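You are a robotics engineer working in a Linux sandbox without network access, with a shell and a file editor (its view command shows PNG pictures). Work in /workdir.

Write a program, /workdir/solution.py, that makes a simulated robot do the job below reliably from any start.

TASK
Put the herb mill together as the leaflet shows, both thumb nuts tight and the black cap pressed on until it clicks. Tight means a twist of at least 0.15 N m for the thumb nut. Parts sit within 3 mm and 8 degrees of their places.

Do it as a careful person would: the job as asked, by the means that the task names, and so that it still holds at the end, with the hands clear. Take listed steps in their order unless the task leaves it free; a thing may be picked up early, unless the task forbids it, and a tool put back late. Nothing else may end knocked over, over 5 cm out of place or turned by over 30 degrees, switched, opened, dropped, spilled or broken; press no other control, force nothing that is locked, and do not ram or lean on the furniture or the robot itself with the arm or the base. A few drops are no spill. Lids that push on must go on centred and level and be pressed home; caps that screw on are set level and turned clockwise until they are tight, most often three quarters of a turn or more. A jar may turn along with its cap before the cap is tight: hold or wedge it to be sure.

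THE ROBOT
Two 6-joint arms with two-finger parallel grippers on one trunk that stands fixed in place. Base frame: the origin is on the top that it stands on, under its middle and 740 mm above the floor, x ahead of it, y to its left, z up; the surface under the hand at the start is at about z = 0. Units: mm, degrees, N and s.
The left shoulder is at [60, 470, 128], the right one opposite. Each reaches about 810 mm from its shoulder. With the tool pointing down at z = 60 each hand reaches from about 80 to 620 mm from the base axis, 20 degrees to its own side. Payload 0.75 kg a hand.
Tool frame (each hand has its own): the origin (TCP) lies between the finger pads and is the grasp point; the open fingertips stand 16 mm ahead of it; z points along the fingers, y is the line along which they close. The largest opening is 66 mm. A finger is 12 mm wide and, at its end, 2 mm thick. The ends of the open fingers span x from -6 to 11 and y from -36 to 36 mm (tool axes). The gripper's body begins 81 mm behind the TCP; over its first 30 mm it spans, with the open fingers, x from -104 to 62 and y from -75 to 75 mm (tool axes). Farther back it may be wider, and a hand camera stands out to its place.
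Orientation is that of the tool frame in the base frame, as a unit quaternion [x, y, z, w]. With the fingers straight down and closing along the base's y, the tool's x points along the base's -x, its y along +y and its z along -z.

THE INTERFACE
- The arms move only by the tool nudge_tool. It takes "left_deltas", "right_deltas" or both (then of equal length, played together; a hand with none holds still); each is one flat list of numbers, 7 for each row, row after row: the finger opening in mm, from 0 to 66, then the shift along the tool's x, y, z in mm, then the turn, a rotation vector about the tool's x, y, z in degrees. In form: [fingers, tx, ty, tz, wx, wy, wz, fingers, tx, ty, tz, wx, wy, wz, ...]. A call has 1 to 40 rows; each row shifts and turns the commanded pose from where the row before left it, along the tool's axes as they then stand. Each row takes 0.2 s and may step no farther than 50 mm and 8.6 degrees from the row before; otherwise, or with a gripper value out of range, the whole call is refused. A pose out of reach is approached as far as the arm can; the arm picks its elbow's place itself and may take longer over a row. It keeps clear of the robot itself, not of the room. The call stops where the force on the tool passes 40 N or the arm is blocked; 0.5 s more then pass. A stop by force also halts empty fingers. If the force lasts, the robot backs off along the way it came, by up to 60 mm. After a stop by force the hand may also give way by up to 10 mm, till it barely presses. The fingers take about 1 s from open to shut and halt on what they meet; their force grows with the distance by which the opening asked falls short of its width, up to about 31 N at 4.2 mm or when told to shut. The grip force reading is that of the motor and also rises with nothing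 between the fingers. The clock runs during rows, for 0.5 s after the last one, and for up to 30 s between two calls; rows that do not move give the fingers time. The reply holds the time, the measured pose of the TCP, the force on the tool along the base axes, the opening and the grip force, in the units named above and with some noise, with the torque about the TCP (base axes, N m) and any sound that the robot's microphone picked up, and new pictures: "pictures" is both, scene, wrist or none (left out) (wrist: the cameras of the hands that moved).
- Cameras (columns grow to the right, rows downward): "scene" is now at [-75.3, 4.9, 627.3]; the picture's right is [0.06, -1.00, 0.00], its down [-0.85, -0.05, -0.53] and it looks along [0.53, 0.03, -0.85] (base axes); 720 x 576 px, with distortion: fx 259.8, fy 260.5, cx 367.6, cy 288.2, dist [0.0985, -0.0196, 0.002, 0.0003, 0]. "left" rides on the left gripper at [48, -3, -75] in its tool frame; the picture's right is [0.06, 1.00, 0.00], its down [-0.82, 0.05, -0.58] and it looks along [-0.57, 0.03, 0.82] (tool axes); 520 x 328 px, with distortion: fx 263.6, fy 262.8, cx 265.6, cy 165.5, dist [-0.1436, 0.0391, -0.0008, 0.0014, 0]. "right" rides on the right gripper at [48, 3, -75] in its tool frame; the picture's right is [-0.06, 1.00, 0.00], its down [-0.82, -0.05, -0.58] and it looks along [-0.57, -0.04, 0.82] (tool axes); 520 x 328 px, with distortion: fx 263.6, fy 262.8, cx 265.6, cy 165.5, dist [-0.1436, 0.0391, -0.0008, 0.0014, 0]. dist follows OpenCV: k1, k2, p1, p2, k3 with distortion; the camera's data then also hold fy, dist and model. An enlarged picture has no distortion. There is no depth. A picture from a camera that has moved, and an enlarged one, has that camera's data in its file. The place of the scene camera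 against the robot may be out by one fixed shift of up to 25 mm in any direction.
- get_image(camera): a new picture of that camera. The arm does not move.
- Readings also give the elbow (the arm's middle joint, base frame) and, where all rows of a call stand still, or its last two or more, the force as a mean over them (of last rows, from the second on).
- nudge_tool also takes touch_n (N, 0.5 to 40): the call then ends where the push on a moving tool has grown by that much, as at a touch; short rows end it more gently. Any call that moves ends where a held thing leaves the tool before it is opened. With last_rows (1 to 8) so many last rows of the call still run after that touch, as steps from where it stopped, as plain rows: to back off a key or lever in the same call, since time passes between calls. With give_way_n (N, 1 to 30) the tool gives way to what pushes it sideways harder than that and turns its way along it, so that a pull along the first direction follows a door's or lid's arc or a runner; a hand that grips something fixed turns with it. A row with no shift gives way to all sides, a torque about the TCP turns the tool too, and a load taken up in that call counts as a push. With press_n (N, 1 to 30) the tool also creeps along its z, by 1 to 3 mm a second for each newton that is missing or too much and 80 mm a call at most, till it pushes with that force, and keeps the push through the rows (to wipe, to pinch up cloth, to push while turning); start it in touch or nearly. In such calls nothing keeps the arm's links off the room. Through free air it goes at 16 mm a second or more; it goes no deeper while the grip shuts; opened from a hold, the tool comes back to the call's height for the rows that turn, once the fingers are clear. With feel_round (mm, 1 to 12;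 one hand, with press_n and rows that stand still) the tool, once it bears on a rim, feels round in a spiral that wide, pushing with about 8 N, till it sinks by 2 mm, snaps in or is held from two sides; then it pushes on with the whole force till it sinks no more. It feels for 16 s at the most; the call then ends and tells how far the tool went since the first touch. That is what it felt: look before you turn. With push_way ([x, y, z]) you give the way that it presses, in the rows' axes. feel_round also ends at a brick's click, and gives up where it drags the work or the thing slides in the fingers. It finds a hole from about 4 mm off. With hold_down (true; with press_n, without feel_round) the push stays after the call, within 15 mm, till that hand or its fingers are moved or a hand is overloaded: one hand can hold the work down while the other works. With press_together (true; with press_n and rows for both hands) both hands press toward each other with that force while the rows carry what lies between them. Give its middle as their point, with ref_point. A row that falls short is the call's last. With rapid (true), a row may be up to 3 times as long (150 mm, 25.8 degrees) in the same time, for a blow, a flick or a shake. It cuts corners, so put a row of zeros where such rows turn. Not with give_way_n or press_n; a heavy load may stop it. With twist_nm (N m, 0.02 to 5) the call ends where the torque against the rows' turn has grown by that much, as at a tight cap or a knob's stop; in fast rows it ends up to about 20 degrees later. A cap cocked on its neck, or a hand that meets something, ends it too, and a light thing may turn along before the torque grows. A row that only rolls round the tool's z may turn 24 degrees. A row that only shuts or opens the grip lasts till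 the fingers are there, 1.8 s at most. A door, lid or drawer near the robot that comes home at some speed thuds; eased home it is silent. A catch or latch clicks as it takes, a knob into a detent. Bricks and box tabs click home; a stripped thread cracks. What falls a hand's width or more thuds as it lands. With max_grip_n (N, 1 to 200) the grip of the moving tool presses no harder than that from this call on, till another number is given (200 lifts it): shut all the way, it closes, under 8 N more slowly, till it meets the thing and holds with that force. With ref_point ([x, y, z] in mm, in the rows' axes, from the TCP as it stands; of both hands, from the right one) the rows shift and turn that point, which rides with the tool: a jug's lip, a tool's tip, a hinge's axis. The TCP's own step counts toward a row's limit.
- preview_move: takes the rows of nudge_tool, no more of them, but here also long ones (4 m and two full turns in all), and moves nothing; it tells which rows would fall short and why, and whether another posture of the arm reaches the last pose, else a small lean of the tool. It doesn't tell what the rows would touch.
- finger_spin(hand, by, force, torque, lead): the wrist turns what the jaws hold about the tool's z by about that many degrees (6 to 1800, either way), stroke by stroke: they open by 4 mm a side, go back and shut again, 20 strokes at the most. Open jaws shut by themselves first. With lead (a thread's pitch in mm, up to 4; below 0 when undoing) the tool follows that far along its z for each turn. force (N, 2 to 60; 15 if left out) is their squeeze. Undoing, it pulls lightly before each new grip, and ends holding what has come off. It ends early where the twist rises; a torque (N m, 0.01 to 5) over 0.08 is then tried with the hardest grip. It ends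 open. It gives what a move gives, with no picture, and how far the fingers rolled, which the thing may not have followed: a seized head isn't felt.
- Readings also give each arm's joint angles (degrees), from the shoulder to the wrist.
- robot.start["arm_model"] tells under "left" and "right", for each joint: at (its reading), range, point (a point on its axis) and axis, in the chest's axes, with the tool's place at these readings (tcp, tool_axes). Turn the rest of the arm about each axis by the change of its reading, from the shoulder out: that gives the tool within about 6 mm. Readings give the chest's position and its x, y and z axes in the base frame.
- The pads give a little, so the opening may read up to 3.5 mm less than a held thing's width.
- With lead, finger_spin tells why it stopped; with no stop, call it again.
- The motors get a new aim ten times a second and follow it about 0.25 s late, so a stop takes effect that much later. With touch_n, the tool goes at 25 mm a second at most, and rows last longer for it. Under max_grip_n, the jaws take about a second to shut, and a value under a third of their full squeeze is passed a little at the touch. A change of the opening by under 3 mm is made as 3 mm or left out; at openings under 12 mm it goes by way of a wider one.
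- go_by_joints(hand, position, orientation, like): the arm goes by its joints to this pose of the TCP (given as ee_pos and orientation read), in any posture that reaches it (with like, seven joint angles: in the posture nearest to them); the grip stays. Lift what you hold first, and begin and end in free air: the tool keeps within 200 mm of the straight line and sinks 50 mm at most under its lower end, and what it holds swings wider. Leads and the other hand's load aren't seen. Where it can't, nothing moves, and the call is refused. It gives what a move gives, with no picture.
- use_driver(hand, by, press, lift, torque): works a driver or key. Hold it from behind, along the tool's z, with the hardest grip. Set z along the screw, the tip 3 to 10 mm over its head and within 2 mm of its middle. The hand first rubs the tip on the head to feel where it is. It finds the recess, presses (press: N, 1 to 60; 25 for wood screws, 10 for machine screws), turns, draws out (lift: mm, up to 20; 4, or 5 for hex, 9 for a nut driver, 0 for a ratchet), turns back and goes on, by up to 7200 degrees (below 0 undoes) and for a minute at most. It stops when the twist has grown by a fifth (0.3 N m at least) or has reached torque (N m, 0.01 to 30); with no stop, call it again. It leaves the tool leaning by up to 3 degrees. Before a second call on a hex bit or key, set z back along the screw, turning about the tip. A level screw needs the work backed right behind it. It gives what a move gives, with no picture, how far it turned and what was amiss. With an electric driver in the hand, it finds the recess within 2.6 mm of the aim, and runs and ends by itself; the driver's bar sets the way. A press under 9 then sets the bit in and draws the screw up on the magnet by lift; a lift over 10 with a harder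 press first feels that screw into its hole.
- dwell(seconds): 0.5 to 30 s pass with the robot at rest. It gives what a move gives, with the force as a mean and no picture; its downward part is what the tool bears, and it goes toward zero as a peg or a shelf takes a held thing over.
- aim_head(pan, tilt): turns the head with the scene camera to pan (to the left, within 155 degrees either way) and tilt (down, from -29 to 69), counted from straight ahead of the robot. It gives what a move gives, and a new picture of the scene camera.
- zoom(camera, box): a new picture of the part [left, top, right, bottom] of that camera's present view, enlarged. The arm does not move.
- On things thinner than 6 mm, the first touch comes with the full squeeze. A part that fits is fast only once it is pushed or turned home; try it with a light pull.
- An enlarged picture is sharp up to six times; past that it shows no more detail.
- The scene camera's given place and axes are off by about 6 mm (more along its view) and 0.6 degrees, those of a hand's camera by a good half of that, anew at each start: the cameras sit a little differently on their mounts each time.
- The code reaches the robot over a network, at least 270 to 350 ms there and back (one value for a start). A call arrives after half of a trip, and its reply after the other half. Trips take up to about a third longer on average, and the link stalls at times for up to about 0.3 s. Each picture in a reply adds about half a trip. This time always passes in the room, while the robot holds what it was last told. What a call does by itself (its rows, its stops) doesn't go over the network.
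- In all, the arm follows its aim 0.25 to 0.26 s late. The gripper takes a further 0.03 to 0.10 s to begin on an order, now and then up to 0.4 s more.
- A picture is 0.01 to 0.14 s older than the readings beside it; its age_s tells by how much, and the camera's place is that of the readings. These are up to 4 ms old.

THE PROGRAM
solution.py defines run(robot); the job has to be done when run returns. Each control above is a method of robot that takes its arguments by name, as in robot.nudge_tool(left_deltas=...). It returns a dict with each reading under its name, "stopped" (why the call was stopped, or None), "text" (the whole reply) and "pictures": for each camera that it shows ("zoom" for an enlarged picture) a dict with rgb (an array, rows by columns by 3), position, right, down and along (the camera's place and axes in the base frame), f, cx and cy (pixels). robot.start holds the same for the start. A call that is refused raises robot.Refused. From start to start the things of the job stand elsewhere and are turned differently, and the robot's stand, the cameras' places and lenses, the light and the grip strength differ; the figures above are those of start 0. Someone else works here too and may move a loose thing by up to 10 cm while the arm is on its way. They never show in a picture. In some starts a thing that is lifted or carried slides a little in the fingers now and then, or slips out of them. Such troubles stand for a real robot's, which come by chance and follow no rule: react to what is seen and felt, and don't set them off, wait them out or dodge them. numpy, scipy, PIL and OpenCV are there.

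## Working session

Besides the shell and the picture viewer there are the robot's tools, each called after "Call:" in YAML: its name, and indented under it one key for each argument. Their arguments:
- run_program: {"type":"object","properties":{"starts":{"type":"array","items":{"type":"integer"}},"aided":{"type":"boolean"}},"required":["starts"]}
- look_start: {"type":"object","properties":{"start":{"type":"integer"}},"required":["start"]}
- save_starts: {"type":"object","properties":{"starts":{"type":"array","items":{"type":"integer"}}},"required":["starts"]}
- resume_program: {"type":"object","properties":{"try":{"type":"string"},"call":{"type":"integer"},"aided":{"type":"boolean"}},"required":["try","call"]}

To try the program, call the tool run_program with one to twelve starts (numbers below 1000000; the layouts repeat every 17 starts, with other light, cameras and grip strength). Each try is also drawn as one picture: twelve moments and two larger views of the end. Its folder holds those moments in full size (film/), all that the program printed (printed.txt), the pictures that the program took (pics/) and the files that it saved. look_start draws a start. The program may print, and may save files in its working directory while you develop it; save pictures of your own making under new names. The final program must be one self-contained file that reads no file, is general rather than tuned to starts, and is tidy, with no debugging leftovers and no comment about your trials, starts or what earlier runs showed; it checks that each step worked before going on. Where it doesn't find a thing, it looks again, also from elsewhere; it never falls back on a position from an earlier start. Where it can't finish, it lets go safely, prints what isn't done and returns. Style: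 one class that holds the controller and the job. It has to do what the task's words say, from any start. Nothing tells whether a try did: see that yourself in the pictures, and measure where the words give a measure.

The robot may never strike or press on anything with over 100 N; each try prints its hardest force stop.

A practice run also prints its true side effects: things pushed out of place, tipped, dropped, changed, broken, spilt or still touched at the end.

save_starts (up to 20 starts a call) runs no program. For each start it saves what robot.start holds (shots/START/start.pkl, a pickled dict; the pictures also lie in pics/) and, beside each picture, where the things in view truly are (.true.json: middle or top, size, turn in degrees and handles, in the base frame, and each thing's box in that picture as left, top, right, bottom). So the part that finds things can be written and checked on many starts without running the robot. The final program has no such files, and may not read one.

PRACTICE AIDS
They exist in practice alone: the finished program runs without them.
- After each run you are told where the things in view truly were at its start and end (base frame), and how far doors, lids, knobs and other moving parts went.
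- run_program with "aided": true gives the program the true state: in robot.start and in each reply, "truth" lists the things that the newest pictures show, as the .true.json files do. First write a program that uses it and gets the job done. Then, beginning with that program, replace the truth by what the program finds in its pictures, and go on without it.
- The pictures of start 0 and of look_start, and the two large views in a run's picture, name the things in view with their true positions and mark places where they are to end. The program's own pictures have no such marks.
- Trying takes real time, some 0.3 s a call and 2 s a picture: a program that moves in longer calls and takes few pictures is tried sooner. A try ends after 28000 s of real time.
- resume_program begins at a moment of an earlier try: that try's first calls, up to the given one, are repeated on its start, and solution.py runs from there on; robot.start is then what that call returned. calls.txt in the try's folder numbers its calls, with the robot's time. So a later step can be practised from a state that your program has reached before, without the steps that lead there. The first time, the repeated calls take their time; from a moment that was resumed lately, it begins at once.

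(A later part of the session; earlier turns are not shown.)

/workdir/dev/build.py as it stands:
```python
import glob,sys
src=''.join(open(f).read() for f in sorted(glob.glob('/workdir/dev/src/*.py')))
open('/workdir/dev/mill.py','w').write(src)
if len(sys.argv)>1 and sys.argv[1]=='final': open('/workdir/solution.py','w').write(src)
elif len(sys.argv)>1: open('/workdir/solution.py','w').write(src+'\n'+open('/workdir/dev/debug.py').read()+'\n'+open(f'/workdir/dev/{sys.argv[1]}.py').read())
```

```bash
cd /workdir/dev; cat src/70_handling.py
```

```text
    # ----------------------------------------------------------- planning

    def strains(self, arm, tools):
        """The arm's strain at each of many poses of the tool; infinite where the hand would meet the table."""
        lowest = (tools[..., 2, :3] @ hand_hull(0).corners.T).min(-1) + tools[..., 2, 3]
        return np.where(lowest > 0.5, strain(self.joints(arm, tools)), np.inf)

    def awkwardness(self, arm, tools, opening, room):
        """How strained and cramped the arm is at the tool's poses and on its way back from the first of them.

        It is infinite where the arm cannot be there.
        """
        tools = np.array([*tools, *[tools[0] @ frame(UP * -back) for back in (20, 45)]])
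        postures = self.joints(arm, tools)
        worst = strain(postures).max()
        if worst == np.inf or np.abs(postures - postures[0]).max() > 100 or any(
                self.clearance(arm, q, room, opening) < 0.5 for q in postures):
            return np.inf
        gap = min(hull_gap(hand_hull(round(opening + 2)), raised(tool, 7), room.cloud) for tool in tools)
        return worst + 0.3 * max(0, 8 - gap)

    def misgiving(self, name, arm, tool):
        """A cost for holding the hand much as it was held in earlier attempts at this part."""
        return 2 * sum(tried.name == name and tried.side == arm.side and tried.way @ tool[:3, 2] > 0.94
                       for tried in self.tried)

    def holds(self, name, seats, choices):
        """The hands and grasps that can have a part at one of the seats, each with its best seat; the best first.

        A seat has the part's pose there, the poses that it passes on its way in, and a cost.
        """
        room, found = self.surroundings([name]), []
        poses, costs = np.array([(seat.pose, *seat.passes) for seat in seats]), np.array([seat.cost for seat in seats])
        for arm, grasp in product(self.arms, choices if seats else ()):
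            tools, best = poses @ grasp.pose, Record(cost=np.inf)
            bounds = 2 * self.strains(arm, tools).max(1) + costs + grasp.cost
            for k in np.argsort(bounds):
                if bounds[k] >= best.cost:
                    break
                cost = (2 * self.awkwardness(arm, tools[k], grasp.opening, room) + costs[k] + grasp.cost
                        + self.misgiving(name, arm, tools[k, 0]))
                if cost < best.cost:
                    best = Record(arm=arm, grasp=grasp, seat=seats[k], cost=cost)
            if best.cost < np.inf:
                found.append(best)
        return sorted(found, key=lambda hold: hold.cost)

    def best_hold(self, name, holds, pose, room):
        """The best of the holds that also suits the part in this pose, or in one just like it; or None."""
        if not holds:
            return None
        starts, best = pose @ twins(KIND[name]), Record(cost=np.inf)
        tools = starts @ np.array([[hold.grasp.pose] for hold in holds])
        bounds = np.where([[hold.arm is self.arms[0]] for hold in holds], *[self.strains(arm, tools) for arm in self.arms])
        bounds += [[hold.cost] for hold in holds]
        for k in np.argsort(bounds, None):
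            if bounds.flat[k] >= best.cost:
                break
            hold, start = holds[k // len(starts)], starts[k % len(starts)]
            cost = hold.cost + self.awkwardness(hold.arm, [start @ hold.grasp.pose], hold.grasp.opening, room)
            if cost < best.cost:
                best = Record(arm=hold.arm, grasp=hold.grasp, start=start, seat=hold.seat, cost=cost)
        return best if best.cost < np.inf else None

    def seats(self, name):
        """The poses that a part may have in its place, each with those that it passes on the way."""
        kind = KIND[name]
        height, gates = SEATS[kind]
        taken = [self.things[other].pose[1, 3] for other in self.fitted if KIND[other] == "nut"]
        places = [y for y in (STUD_Y, -STUD_Y) if y not in taken] if kind == "nut" else [0]
        swing = {"nut": STROKE / 2, "crank": 33}.get(kind, 0)
        yaws = {"hopper": (90, -90), "crank": (-90,)}.get(kind, range(0, 360, 15))
        return [seat_at(upright([0, y, height], yaw), upright([0, y, self.over(name)], yaw),
                        *[upright([0, y, height], yaw + way * swing) for way in (1, -1) if swing])
                for y, yaw in product(places, yaws)]

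    @staticmethod
    def over(name):
        """The height at which a part is brought over its place."""
        height, gates = SEATS[KIND[name]]
        return max(height + gates[0], SPINDLE_TOP * (name == "hopper")) + 14

    def free_spots(self, name):
        """Places on the table with room for a part, the handiest for both arms first."""
        room, radius = self.surroundings([name]), norm(CLOUDS[KIND[name]][:, :2]).max()
        low = cKDTree(room.cloud[room.cloud[:, 2] < 130, :2])
        spots = carry(self.base, [(x, y, 0) for x in range(140, 531, 30) for y in range(-390, 391, 30)])
        gaps = low.query(spots[:, :2])[0] - radius
        reach = np.max([norm(spots - carry(self.base, SHOULDER * [1, sign, 0])) for sign in (1, -1)], 0)
        return [spots[k] for k in np.argsort(reach - 2 * np.minimum(gaps, 45)) if gaps[k] > 18]

    def stops(self, name, holds, stance):
        """Seats on the table, in the stance and well spread, from which one of the holds can take a part up."""
        room, found, used = self.surroundings([name]), [], []
        for spot in self.free_spots(name):
            if len(used) == 16 or any(norm(spot - other) < 15 + 7 * len(used) for other in used):
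                continue
            poses = [upright(spot, yaw) @ stance for yaw in range(0, 360 if period(KIND[name], stance) else 1, 30)]
            plans = [plan for plan in (self.best_hold(name, holds, pose, room) for pose in poses) if plan]
            found += [seat_at(twin, cost=plan.cost + slant(stance) / 10)
                      for plan in plans for twin in plan.start @ twins(KIND[name])]
            if plans:
                used.append(spot)
        return found

    def plan_relay(self, name, holds):
        """The best way to put a part down anew, so that one of the holds can follow at once or after more such moves."""
        kind, start = KIND[name], self.things[name].pose
        fallen = slant(start) > 20 or kind == "spindle"
        for _ in range(4 if fallen else 2):
            stops = [stop for stance in resting(kind, start) for stop in self.stops(name, holds, stance)]
            holds = self.holds(name, stops, grasps(kind, fallen))
            plan = self.best_hold(name, holds, start, self.surroundings([name]))
            if plan:
                return plan
        raise Stuck(f"no hand can bring the {name} to its place")

    # ---------------------------------------------------- taking and putting

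    def inspect(self, arm, name, reach):
        """Measure the pose of a part that stands before the hand."""
        thing = self.things[name]
        view = self.look(arm, carry(thing.pose, CLOUDS[thing.kind]), reach + 5)
        others = self.in_the_way(view, thing.pose[:3, 3], [name])
        found = refine(view, thing.kind, polish(view, thing.kind, thing.pose, reach, reach, others).pose, others,
                       (3, 3, 2, 0.6, 0.6, 3), (9, 7, 5, 4, 3, 2, 1.5))
        if found.quality < LIKENESS[thing.kind] - 0.2:
            self.vacant.append(self.things.pop(name).pose[:3, 3])
            raise Trouble(f"the {name} is not where it was")
        error = thing.pose[2, 3] - found.pose[2, 3]     # the part's height is known better than the hand's
        thing.pose, arm.local = raised(found.pose, error), raised(arm.local, error)

    def approach(self, name, plan):
        """Bring the open fingers round a part with the planned hand and grasp."""
        arm, grasp, thing = plan.arm, plan.grasp, self.things[name]
        self.park(self.other(arm))
        self.set_fingers(arm, grasp.opening)
        self.travel(arm, thing.pose @ grasp.pose @ frame(UP * -45))
        self.inspect(arm, name, 14)
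        self.slide(arm, thing.pose @ grasp.pose @ frame(UP * -18))
        self.inspect(arm, name, 4)
        self.slide(arm, thing.pose @ grasp.pose, 4)
        self.settle(arm, thing.pose @ grasp.pose, UP * 12, 1.0, 1.0)

    def grasp(self, name, plan):
        arm, grasp, thing = plan.arm, plan.grasp, self.things[name]
        self.approach(name, plan)
        self.set_fingers(arm, 0)
        if not -4.5 < self.width(arm) - grasp.width < 2:
            self.let_go(arm, grasp.opening)
            raise Trouble(f"the fingers missed the {name}")
        in_hand = inverse(self.tool(arm)) @ thing.pose
        in_hand[1, 3] -= carry(in_hand @ grasp.pose, UP * 12)[1]
        arm.held = Record(name=name, kind=thing.kind, pose=in_hand, grasp=grasp, origin=thing.pose)
        del self.things[name]

    def lift(self, arm):
        """Raise the held part; it is first drawn off the spindle, out of the slot or from under the mill's plate."""
        pose, tool, rise = self.load(arm), self.tool(arm), 25
        if arm.held.kind == "box" and in_slot(pose, -10):
            self.bring(arm, frame(AHEAD * (slot(-12) - pose)[0, 3]) @ pose, free=False)
        elif norm(pose[:2, 3]) < 25 and pose[2, 3] > 40:
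            rise = max(rise, self.over(arm.held.name) - pose[2, 3])
        elif carry(pose, CLOUDS[arm.held.kind])[:, 2].min() < 12:
            room = self.surroundings()

            def space(shift):
                return min(self.clearance(arm, self.joints(arm, frame(shift + UP * h) @ tool), room) for h in (12, 25, 45))

            if space(0) < 5:
                aside = max((turn(UP * way) @ AHEAD * 20 for way in range(0, 360, 30)),
                            key=lambda shift: space(shift) + space(shift / 2))
                self.slide(arm, raised(tool, 4), 2, free=False)
                self.slide(arm, frame(aside + UP * 5) @ tool, 4, free=False)
        self.slide(arm, raised(self.tool(arm), rise), 4, free=False)

    def load(self, arm):
        """The pose of the part in the hand."""
        return self.tool(arm) @ arm.held.pose

    def regard(self, arm):
        """Measure how the part lies in the fingers. Returns whether it shows there."""
        held, tool, pose = arm.held, self.tool(arm), self.load(arm)
        grip = tool @ frame(UP * 12, turn([90, 0, 0]))
        for slip, swing in ((5, 14), (26, 40)):
            view = self.look(arm, carry(pose, CLOUDS[held.kind]), slip + 2)
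            others = view.screens + ([(self.assembly(), HOME)] if norm(pose[:2, 3]) < 110 else [])
            found = refine(view, held.kind, pose, others, (1.5, 1.5, 0.5, 0.5, 0.5, 1), (14, 9, 7, 5, 3, 2, 1.5), grip)
            for plane, reach, turns in [(grip, slip, swing)] + [(pose, 2, 32)] * (held.kind in ("crank", "hopper")):
                moved = refine(view, held.kind, polish(view, held.kind, pose, reach, turns, others, plane).pose, others,
                               (2, 2, 0.5, 1, 1, 4), (9, 7, 5, 3, 2, 1.5), plane)
                if moved.quality > found.quality + 0.04:
                    found = moved
            if found.quality > LIKENESS[held.kind] - 0.05:
                break
        shows = found.quality > LIKENESS[held.kind] - 0.25
        if shows:
            held.pose = inverse(tool) @ found.pose
        return shows

    def bring(self, arm, pose, step=4.0, **options):
        self.slide(arm, pose @ inverse(arm.held.pose), step, **options)

    def let_go(self, arm, opening):
        """Open the fingers and draw the hand back; what it held stays where it is."""
        if arm.held:
            self.things[arm.held.name] = Record(kind=arm.held.kind, pose=self.load(arm))
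        arm.held = None
        self.set_fingers(arm, opening)
        self.slide(arm, self.tool(arm) @ frame(UP * -45), 5, free=False)

    def put_down(self, arm, pose):
        """Set the held part down on the table."""
        name = arm.held.name
        self.travel(arm, raised(pose, 25) @ inverse(arm.held.pose))
        self.regard(arm)
        self.bring(arm, raised(pose, -3), 3, free=False)
        self.let_go(arm, arm.held.grasp.opening)
        self.things[name].pose = frame((self.things[name].pose - pose)[:3, 3] * [1, 1, 0]) @ pose
        self.inspect(arm, name, 8)

    def take(self, name, plan):
        self.things[name].pose = plan.start
        self.grasp(name, plan)
        self.lift(plan.arm)
        self.regard(plan.arm)

    def fetch(self, name, seats, choices):
        """Take up a part so that it can go to one of the seats, passing it on by the table if need be."""
        endings = self.holds(name, seats, choices)
        for _ in range(5):
            plan = self.best_hold(name, endings, self.things[name].pose, self.surroundings([name]))
            if plan:
                self.take(name, plan)
                self.tried.append(Record(name=name, side=plan.arm.side, way=(plan.seat.pose @ plan.grasp.pose)[:3, 2]))
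                return plan
            plan = self.plan_relay(name, endings)
            self.take(name, plan)
            self.put_down(plan.arm, plan.seat.pose)
        raise Stuck(f"no hand can bring the {name} to its place")

    # ------------------------------------------------------- at the mill

    def assembly(self):
        return merged([(SHAPES[self.things[name].kind], self.things[name].pose) for name in ["mill", *self.fitted]])

    def orient(self, arm, *points):
        """Take a picture of the mill and of the points, and correct the arm's idea of its place from it."""
        points = [block(-54, 54, -76, 76, 67, 67).reshape(-1, 3), UP[None] * 175, *points]
        solids = [(SHAPES[self.things[name].kind], self.things[name].pose) for name in self.loose()
                  if norm(self.things[name].pose[:2, 3]) < 110]
        if arm and arm.held:
            points.append(carry(self.load(arm), CLOUDS[arm.held.kind]))
            solids.append((SHAPES[arm.held.kind], self.load(arm)))
        view = self.look(arm, np.concatenate(points), 4)
        found = resect(view, view.pose, self.assembly(), 4, view.screens + solids, (2, 0.5))
        if found.quality > 0.5:
            if arm:
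                arm.local = shifted(HOME, difference(found.pose @ inverse(view.pose) @ arm.local, HOME))
                view.screens = [(view.screens[0][0], self.tool(arm))]
            view.pose = found.pose
        return view

    def check_load(self, arm):
        """Measure the held part against the mill."""
        self.orient(arm)
        if not self.regard(arm):
            raise Trouble(f"the {arm.held.name} does not show in the fingers")

    def height(self, arm, seat):
        """How far the held part is above the seat."""
        return self.load(arm)[2, 3] - seat[2, 3]

    def bear(self, arm, force, path=(), **options):
        """Have the robot press straight down with the force, while the arm follows the path."""
        aims = [q + joints_for(arm.side, arm.aim) - arm.q for q in path]
        self.play(arm, aims, 4, press_n=force, push_way=(-arm.aim[2, :3]).tolist(), **options)
        self.take_up_aim(arm)

    def wiggle(self, arm, seat, angle):
        """Turn the held part to and fro about its axis while it bears down, and end at the seat's heading."""
        level = raised(seat, self.height(arm, seat))
        poses = [self.tool(arm)] + [level @ upright([0, 0, 0], way * angle) @ inverse(arm.held.pose)
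                                    for way in (0, 1, 0, -1, 0)]
        self.bear(arm, 3, [q for a, b in zip(poses, poses[1:]) for q in self.line(arm, a, b, 1.5)])

    def sinking(self, arm):
        """How the held part moves for a degree of the shoulder."""
        return self.base[:3, :3] @ jacobian(arm.side, arm.q + arm.errors[3:9], arm.held.pose[:3, 3])[:3, 1]

    def line_up(self, arm, pose):
        """Hold the part just clear of the pose, where the shoulder alone can lower it there."""
        way = self.sinking(arm)
        over = frame(4 * way / way[2]) @ pose
        self.bring(arm, over, free=False)
        self.check_load(arm)
        self.settle(arm, over @ inverse(arm.held.pose), arm.held.pose[:3, 3], 0.5, 1.5)

    def descend(self, arm, height, force):
        """Lower the held part with the shoulder alone, so that the other joints stay put, and press on."""
        shoulder, aim = np.eye(6)[1], joints_for(arm.side, arm.aim)
        end = arm.q + shoulder * (height - self.load(arm)[2, 3]) / self.sinking(arm)[2]
        step = shoulder * (end + self.lag(arm, end, shoulder) - aim)
        aims = [aim + step * k / 6 for k in range(1, 7)]
        if self.play(arm, aims + [aims[-1], aims[-1] + self.give(arm, UP * -force)]):
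            self.take_up_aim(arm)

    def enter(self, arm, seat, gate, tactics):
        """Lower the held part past the height above its seat at which it has to find a hole or a pin.

        Where it stays on the rim, the tactics are tried in turn: to feel round, or to wiggle by an angle.
        """
        for _ in range(4):
            self.line_up(arm, raised(seat, gate))
            self.descend(arm, seat[2, 3] + gate - 2.5, 3)
            for tactic in tactics:
                if self.height(arm, seat) < gate - 2.5:
                    return
                if tactic == "feel":
                    self.bear(arm, 4, feel_round=3)
                else:
                    self.wiggle(arm, seat, tactic)
            if self.height(arm, seat) < gate - 2.5:
                return
        raise Trouble(f"the {arm.held.name} does not find its way onto the mill")

    def confirm(self, arm, name, seat):
        """Look at a part that was let go of, and count it as fitted if it sits in its place."""
        view, thing = self.orient(arm, carry(seat, CLOUDS[KIND[name]])), self.things[name]
        others = view.screens + [(self.assembly(), HOME)]
        sags = (0, 4, 8) if name == "crank" else (0,)      # the crank hangs in its play until the cap is on
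        found = max((refine(view, thing.kind, seat @ frame(axes=turn([0, sag, 0])), others, (0.6, 0.6, 3, 3, 3, 3),
                            (12, 9, 7, 5, 4, 3, 2, 1.5)) for sag in sags), key=lambda trial: trial.quality)
        thing.pose = found.pose
        miss = difference(found.pose, seat)
        if found.quality < 0.5 or norm(miss[:3]) > 2.5 + max(sags) / 6 or norm(miss[3:]) > 5 + max(sags):
            raise Trouble(f"the {name} does not sit in its place")
        thing.pose = found.pose if name == "crank" else seat
        self.fitted.append(name)

    def carry_over(self, name, choices):
        """Take a part and hold it over its place."""
        plan = self.fetch(name, self.seats(name), choices)
        arm, seat = plan.arm, plan.seat.pose
        self.travel(arm, raised(seat, self.over(name) - seat[2, 3]) @ inverse(arm.held.pose))
        self.orient(arm)
        return arm, seat

    def set_on(self, name):
        """Bring a part over the mill and lower it onto its seat."""
        arm, seat = self.carry_over(name, grasps(KIND[name]))
        gates = SEATS[KIND[name]][1]
        for gate in gates:
            last = {"hopper": ("feel", 2.5), "crank": (15, 33)}.get(name) if gate == gates[-1] else None
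            self.enter(arm, seat, gate, last or ("feel",))
        self.bring(arm, raised(seat, -1), 3, push=UP * -4)
        for angle in {"hopper": (2.5, 2.5), "crank": (15, 33, 33)}.get(name, (8, 8)):
            if self.height(arm, seat) > 2.3:
                self.wiggle(arm, seat, angle)
        self.follow(arm, [arm.q], free=False)
        if name == "crank" and self.height(arm, seat) > 5:      # the other parts slide home by their weight
            raise Trouble("the crank sticks on the spindle")
        self.let_go(arm, arm.held.grasp.opening)
        self.confirm(arm, name, seat)
```

```bash
cd /workdir/dev; cat src/85_rest.py; cat debug.py; cat x9.py
```

```text
    # -------------------------------------- the cap, the box and the crank

    def press_on(self, name):
        """Set the cap on the spindle and press harder and harder until it clicks."""
        arm, seat = self.carry_over(name, grasps("cap"))
        self.snapped = False
        self.enter(arm, seat, SEATS["cap"][1][0], ("feel",))
        for force in (8, 13, 18, 23, 28, 33):
            if not self.snapped:
                self.follow(arm, [arm.q], push=UP * -force, still=3)
        self.follow(arm, [arm.q], free=False)
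        self.let_go(arm, arm.held.grasp.opening)
        if not self.snapped:
            raise Trouble("the cap did not click")
        self.confirm(arm, name, seat)

    def shove(self, arm, tool_at, depth, end, step, limit):
        """Move the box deeper in steps, pushing harder, up to the limit, where it does not give.

        tool_at gives the tool's pose for each depth of the box. Returns the depth that was reached.
        """
        force = 0.0
        while depth < end - 1 and force <= limit:
            goal = min(depth + step, end)
            self.follow(arm, [self.joints(arm, tool_at(goal))], push=AHEAD * force)
            reached = goal + (carry(self.tool(arm), UP * 16) - carry(tool_at(goal), UP * 16))[0]
            force = force + 1.2 if reached < depth + 1.5 else max(0.0, force - 0.1 * max(0, reached - goal))
            depth = reached
        self.follow(arm, [arm.q], free=False)
        return depth

    def feed(self, arm, depth):
        """Rest the rear end of the held box on the mill's foot, and slide it this far into the slot."""
        nosed = frame(axes=turn([0, 0.7, 0]))
        for aside in (0, 3, -3, 0, 6, -6):
            ready = frame(LEFT * aside) @ slot(-7) @ nosed
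            self.bring(arm, raised(ready, 5), free=False)
            self.check_load(arm)
            self.settle(arm, raised(ready, 4) @ inverse(arm.held.pose), carry(arm.held.pose, [52.5, 0, 0]), 1.0)
            self.descend(arm, FLOOR - 2, 0.5)
            offset = frame([0, aside, np.clip(self.height(arm, ready) + 0.3, -2, 3)])
            reached = self.shove(arm, lambda at: offset @ slot(at) @ nosed @ inverse(arm.held.pose), -7, depth, 3.5, 7)
            if reached > 10:
                return
            self.bring(arm, offset @ slot(-9), free=False)
        raise Trouble("the box does not go into its slot")

    def plan_push(self, name, depth):
        """The best hand for pushing the box home from this depth, and the tool's pose for each depth."""
        def course(first, last):
            swing = difference(last, first)[3:]
            return lambda at: slot(at) @ touching_knob(
                turn(swing * np.clip((at - depth) / max(BOX_DEPTH - depth, 10), 0, 1)) @ first[:3, :3])

        room, best = self.surroundings([name]), Record(cost=np.inf)
        tools = [touching_knob(pointing(yaw, lean) @ turn(UP * roll)) for yaw, lean, roll in
                 product(range(-105, 106, 15), range(10, 61, 10), range(0, 360, 90)) if pointing(yaw, lean)[0, 2] < 0.55]
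        for arm in self.arms:
            starts, ends = (sorted([(self.awkwardness(arm, [slot(at) @ tool], 0, room) + self.misgiving(name, arm, tool), k)
                                    for k, tool in enumerate(tools)])[:25] for at in (depth - 6, BOX_DEPTH + 6))
            for (near, a), (far, b) in product(starts, ends):
                cost = near + far + norm(difference(tools[b], tools[a])[3:]) / 15
                if cost < best.cost:
                    tool_at = course(tools[a], tools[b])
                    if self.awkwardness(arm, list(map(tool_at, np.linspace(depth, BOX_DEPTH, 9))), 0, room) < np.inf:
                        best = Record(arm=arm, tool_at=tool_at, cost=cost)
        if best.cost == np.inf:
            raise Stuck("no hand can push the box home")
        return best.arm, best.tool_at

    def push_home(self, name):
        """Push the box in by its knob with the shut fingers, until it goes no farther."""
        box = self.things[name]
        depth = box.pose[0, 3] - slot(0)[0, 3]
        arm, tool_at = self.plan_push(name, depth)
        limit = min(2.5 + 1.2 * sum(tried.name == name for tried in self.tried), 7)
        self.tried.append(Record(name=name, side=arm.side, way=tool_at(depth)[:3, 2]))
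        self.park(self.other(arm))
        self.set_fingers(arm, 0)
        self.travel(arm, tool_at(depth - 6) @ frame(UP * -45))
        view = self.orient(arm, carry(box.pose, CLOUDS["box"]))
        others = view.screens + [(self.assembly(), HOME)]
        seen = refine(view, "box", polish(view, "box", box.pose, 8, 3, others).pose, others, (3, 3, 3, 1, 1, 2))
        miss = frame(carry(seen.pose if seen.quality > 0.55 else box.pose, KNOB) - carry(slot(depth), KNOB))
        self.slide(arm, miss @ tool_at(depth - 6), 4)
        self.settle(arm, miss @ tool_at(depth - 6), UP * 16, 1.5)
        depth = self.shove(arm, lambda at: miss @ tool_at(at), depth - 6, BOX_DEPTH + 8, 7, limit)
        box.pose = slot(min(depth, BOX_DEPTH))
        self.slide(arm, miss @ tool_at(depth - 14), 4, free=False)
        self.let_go(arm, 8)
        self.set_fingers(arm, 66)
        self.park(arm)
        self.search_slot(name)

    def slide_in(self, name):
        """Feed the box into its slot as far as the hand has room, and push it home."""
        if not in_slot(self.things[name].pose, 8):
            seats = [seat_at(slot(depth), slot(-12), raised(slot(-12), 30), cost=150 / depth) for depth in (16, 24, 36, 48)]
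            plan = self.fetch(name, seats, grasps("box"))
            arm = plan.arm
            self.travel(arm, plan.seat.passes[1] @ inverse(arm.held.pose))
            self.orient(arm)
            self.bring(arm, raised(slot(-12), 8), free=False)
            self.feed(arm, plan.seat.pose[0, 3] - slot(0)[0, 3])
            self.let_go(arm, plan.grasp.opening)
        if not in_slot(self.things[name].pose, BOX_DEPTH - 1.5):
            self.push_home(name)
        if name not in self.things or not in_slot(self.things[name].pose, BOX_DEPTH - 1.5):
            raise Trouble("the box is not home")
        self.fitted.append(name)

    def crank_offset(self, seat):
        """Look which way the fitted crank points, and tell the turn that it is short of its seat."""
        crank = self.things["crank"] = Record(kind="crank", pose=seat)
        view = self.orient(None)
        others = self.in_the_way(view, seat[:3, 3], ["crank"])
        found = refine(view, "crank", polish(view, "crank", seat, 1, 180, others, seat).pose, others, (0.6, 0.6, 1, 2, 2, 3))
        if found.quality < 0.5:
            raise Trouble("the crank does not show on the spindle")
        crank.pose = found.pose
        return wrap(heading(seat[:3, 0]) - heading(found.pose[:3, 0]))

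    def point_crank(self, again):
        """Turn the crank by its knob until it points as in the leaflet, if it has swung aside."""
        seat = self.seats("crank")[0].pose
        choices = [grasp for grasp in grasps("crank", True) if grasp.width > 20 and slant(grasp.pose) > 140]
        for _ in range(7):
            self.clear_hands()
            offset = self.crank_offset(seat)
            if abs(offset) < 4:
                return
            crank = self.things["crank"]
            arc = [upright([0, 0, 0], angle) for angle in np.linspace(0, np.clip(offset, -60, 60), 13)]
            holds = self.holds("crank", [seat_at(*[swing @ crank.pose for swing in arc[::-4]])], choices)
            plan = self.best_hold("crank", holds, crank.pose, self.surroundings(["crank"]))
            if not plan:
                raise Stuck("no hand can reach the crank's knob")
            self.approach("crank", plan)
            self.set_fingers(plan.arm, 0)
            self.follow(plan.arm, [self.joints(plan.arm, swing @ self.tool(plan.arm)) for swing in arc], free=False)
            crank.pose = arc[-1] @ crank.pose
            self.let_go(plan.arm, plan.grasp.opening)
        raise Trouble("the crank does not stay as it is turned")
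# ---- development only
import pickle, time, traceback, json, os
from PIL import Image
np.set_printoptions(precision=2, suppress=True, linewidth=200)
LOG = None
def log(*a):
    global LOG
    if LOG is None: LOG = open('log.txt', 'a')
    LOG.write(' '.join(map(str, a)) + '\n'); LOG.flush()
def draw(view, items, scale=1):
    im = cv2.resize(view.rgb, None, fx=scale, fy=scale, interpolation=cv2.INTER_CUBIC)
    for k, (cam, s, T, others) in enumerate(items):
        i = outline(view, cam, s, T, others)
        for u, v in (project(view, carry(inverse(cam) @ T, s.points[i])) + .5) * scale - .5:
            im[int(round(v)), int(round(u))] = [(255, 0, 255), (0, 255, 255), (255, 255, 0)][k % 3]
    return im
class Debug(MillAssembler):
    n = 0; lastview = None; snapped = False
    def call(self, control, **k):
        r = super().call(control, **k); self.n += 1
        if 'truth' in r: self.state['truth'] = r['truth']
        odd = [l for l in r['text'].split('\n') if not l.startswith(('clock', 'left_', 'right_', 'chest', 'head pan', 'left joints', 'right joints')) and not (l.startswith('stops so far'))]
        if control not in ('zoom', 'get_image', 'aim_head') and odd: log('  #%d' % self.n, control, ' | '.join(odd)[:400])
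        return r
    def look(self, *a, **k):
        v = super().look(*a, **k); v.n = self.n; return v
    def show(self, tag, view, items):
        Image.fromarray(draw(view, items)).save(f'o{view.n:04d}_{tag}.jpg', quality=88)
    def keep(self, name, **k):
        pickle.dump(k, open(name + '.pkl', 'wb'))
def slim(v):
    return {k: x for k, x in vars(v).items() if k not in ('tone', 'maps', 'screens', 'depth')}
def fat(d):
    v = Record(**d); v.tone = np.log(cv2.GaussianBlur(v.rgb.astype(np.float32), (0, 0), 0.9) + 25); v.maps = {}; v.screens = []; v.depth = None; return v
KINDS = {'mill box': 'box', 'burr spindle': 'spindle', 'burr ring': 'ring', 'mill hopper': 'hopper', 'hopper lid': 'lid', 'setting collar': 'collar',
         'crank handle': 'crank', 'thumb nut': 'nut', 'spindle cap': 'cap', 'spindle rest': 'rest', 'leaflet': 'leaflet'}
def mill_xy(base):
    p = inverse(base)[:2, 3]
    return np.array(min([(350, 30), (350, 80), (300, 30), (300, 80), (200, 80), (200, 30), (250, 30), (250, 80)], key=lambda c: norm(p - c)), float)
def true_things(truth, base):
    out = {}; c = mill_xy(base)
    for t in (truth['things'] if isinstance(truth, dict) else truth):
        kind = KINDS.get(t['name'])
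        if not kind: continue
        yaw = t['yaw'] + {'box': 90, 'leaflet': 90}.get(kind, 0)
        pose = upright([t['centre'][0] - c[0], t['centre'][1] - c[1], t['foot_top_z'][0]], yaw)
        if kind == 'crank': pose = pose @ frame([-29.5, 0, 0])
        name = {'nut': 'first nut', 'rest': 'spindle rest'}.get(kind, kind); name = name if name not in out else {'nut': 'second nut'}.get(kind, kind + '2')
        out[name] = Record(kind=kind, pose=pose, tilt=t.get('tilt'))
    return out
def brief(T): return '%s t%.1f y%.1f' % (np.array2string(T[:3, 3], precision=1), slant(T), heading(T[:3, 0]))
import sys
_refine, _resect, M = refine, resect, [None]
def _tag():
    f = sys._getframe(2)
    return (f.f_back or f if f.f_code.co_name[0] == '<' else f).f_code.co_name
def refine(view, kind, pose, others, *a, **k):
    f = _refine(view, kind, pose, others, *a, **k); tag = _tag(); m = M[0]
    if m and hasattr(view, 'n') and tag not in ('search', 'recognise', 'find_leaflet') and tag[0] != '<':
        m.show(tag, view, [(view.pose, SHAPES[kind], f.pose, others)])
        T = true_things(m.state.get('truth') or [], m.base); T = [t for t in T.values() if t.kind == kind]
        t = min(T, key=lambda t: norm(t.pose[:3, 3] - f.pose[:3, 3])) if T else None
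        log(' #%d' % m.n, tag, kind, 'q %.2f/%.2f' % (f.quality, f.share), brief(f.pose), '| true %s t%s y%.0f' % (t.pose[:3, 3].round(), t.tilt, heading(t.pose[:3, 0])) if t else '')
    return f
def resect(view, camera, shape, reach, others=(), *a, **k):
    f = _resect(view, camera, shape, reach, others, *a, **k); tag = _tag(); m = M[0]
    if m and tag == 'orient':
        m.show(tag, view, [(f.pose, shape, HOME, others)]); log(' #%d' % m.n, tag, 'q %.2f' % f.quality, difference(f.pose, view.pose))
    return f
def _truth(self, *names):
    T = true_things(self.state.get('truth') or [], self.base)
    log('   truth', {k: '%s yaw %.0f tilt %s' % (t.pose[:3, 3], heading(t.pose[:3, 0]), t.tilt) for k, t in T.items() if k in names})
def _state(self, arm, tag=''):
    s = self.state; p = arm.side + '_'; f = lambda a: np.array2string(np.asarray(a, float), precision=1)
    log(' #%d' % self.n, tag, 't%.0f' % s['clock'], brief(self.load(arm)) if arm.held else 'tool ' + f(self.tool(arm)[:3, 3]), 'F', f(s[p + 'contact_force']), 'Mz %.2f' % s[p + 'ft_torque'][2], 'w', self.width(arm), 'lag', f(joints_for(arm.side, arm.aim) - arm.q))
    self.save(str(self.n), True)
def _save(self, tag, quiet=False):
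    d = {k: v for k, v in vars(self).items() if k not in ('robot', 'state', 'lenses', 'nudge', 'assemble')}; d['lenses'] = {k: Record(f=v.f, c=v.c, size=v.size, dist=v.dist, pose=v.pose) for k, v in self.lenses.items()}
    os.makedirs('st', exist_ok=True); pickle.dump(d, open('st/%s.pkl' % tag, 'wb'))
    if not quiet: log('=== checkpoint', tag, 'call', self.n, 'clock', self.state['clock'], 'cpu %.0f' % time.process_time())
def restore(cls, robot, *paths):
    import glob
    def far(p):
        d = pickle.load(open(p, 'rb'))
        return sum(norm(chain(a.side, a.q).pose[:3, 3] - robot.start[a.side + '_ee_pos']) for a in d['arms'])
    path = min((f for p in paths for f in glob.glob('/workdir/runs/' + p + '.pkl')), key=far)[14:-4]; log('restored', path)
    m = cls.__new__(cls); vars(m).update(pickle.load(open('/workdir/runs/' + path + '.pkl', 'rb'))); m.robot = robot; m.state = robot.start; M[0] = m; vars(m).setdefault("glances", []); return m
Debug.truth, Debug.tell, Debug.save = _truth, _state, _save
def _traced(name):
    def f(self, arm, *a, **k):
        r = getattr(MillAssembler, name)(self, arm, *a, **k)
        if hasattr(self, 'lenses'): self.tell(arm, name)
        return r
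    setattr(Debug, name, f)
for _n in ('bring', 'settle', 'bear', 'let_go', 'descend'): _traced(_n)
def _grasp(self, name, plan):
    log('PLAN', name, plan.arm.side, 'cost %.1f' % plan.cost, 'lean %.0f' % (180 - slant(plan.grasp.pose)), 'to', plan.seat.pose[:3, 3].round(), 'w', plan.grasp.width, [self.joints(plan.arm, T @ plan.grasp.pose).round() for T in (self.things[name].pose, plan.seat.pose)])
    MillAssembler.grasp(self, name, plan)
Debug.grasp = _grasp
def _init(self, robot): MillAssembler.__init__(self, robot); M[0] = self
Debug.__init__ = _init
def prepare(robot):
    m = Debug(robot); m.find_mill(); m.survey(); log('missing', m.missing(), {k: round(float(t.quality), 2) for k, t in m.things.items() if k != 'mill'})
    for arm in m.arms: m.calibrate(arm); log(arm.side, arm.errors); m.park(arm)
    m.find_all(); log('missing', m.missing()); m.ready = True; m.save('ready'); return m
_print = print
def print(*a, **k):
    if M[0]: log('PRINT', *a)
    _print(*a, **k)
def _fit_part(self, name, again):
    if name == 'spindle' and not again: log('missing', self.missing(), [a.errors for a in self.arms]); self.ready = True; self.save('ready')
    try: MillAssembler.fit_part(self, name, again)
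    except (ValueError, LookupError): log(traceback.format_exc()); raise
    self.save(name.replace(' ', '_'))
def _search(self, coarse, fine, *a):
    before = set(self.things); MillAssembler.search(self, coarse, fine, *a); T = true_things(self.state.get('truth') or [], self.base)
    if 'ready' in vars(self):
        for k in set(self.things) - before:
            f = self.things[k]; t = min([t for t in T.values() if t.kind == f.kind], key=lambda t: norm(t.pose[:3, 3] - f.pose[:3, 3]), default=None)
            log(' #%d FOUND' % self.n, k, 'by hand' if fine.screens else 'by head', 'q %.2f/%.2f' % (f.quality, f.share), brief(f.pose), '| true %s t%s y%.0f' % (t.pose[:3, 3].round(), t.tilt, heading(t.pose[:3, 0])) if t else '')
            fine.n = self.n; self.show('found_' + f.kind, fine, [(fine.pose, SHAPES[f.kind], f.pose, fine.screens)])
Debug.search = _search
def _take_stock(self, name):
    self.save('trouble%d' % self.n); MillAssembler.take_stock(self, name)
    log('STOCK', {k: brief(self.things[k].pose) for k in self.loose()}, 'missing', self.missing()); self.save('stock%d' % self.n)
Debug.fit_part, Debug.take_stock = _fit_part, _take_stock
def go(m, names=None):
    try:
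        if names is not None: m.assemble = lambda: [m.persist('fit the ' + n, partial(m.fit_part, n)) for n in names if n not in m.fitted]
        m.work(); m.look(None); log('END', [(t['name'], t['centre'], t['yaw'], t.get('tilt')) for t in (lambda t: t['things'] if isinstance(t, dict) else t)(m.state.get('truth') or [])])
    except Exception: log(traceback.format_exc()); print('EXC')
def _follow(self, arm, path, push=None, **k):
    MillAssembler.follow(self, arm, path, push, **k)
    if push is not None and push[0]: log(' #%d' % self.n, 'push %.1f' % push[0], 'tip', carry(self.tool(arm), UP * 16).round(1), 'F', self.state[arm.side + '_contact_force'], 'q', arm.q.round())
Debug.follow = _follow
def _roll(self, arm, rows, **k):
    r = MillAssembler.roll(self, arm, rows, **k)
    if k: log(' #%d' % self.n, 'twist Mz %.2f' % self.state[arm.side + '_ft_torque'][2], 'lag %.2f' % (joints_for(arm.side, arm.aim) - arm.q)[5], 'grip', self.state[arm.side + '_finger_force'], 'STOP' if r else '')
    return r
Debug.roll = _roll
def run(robot): go(Debug(robot))
```

```bash
cd /workdir/dev; cp -r src src_061; python3 build.py x9; python3 -c "import ast;ast.parse(open('/workdir/solution.py').read())"
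```

```text
(no output)
```

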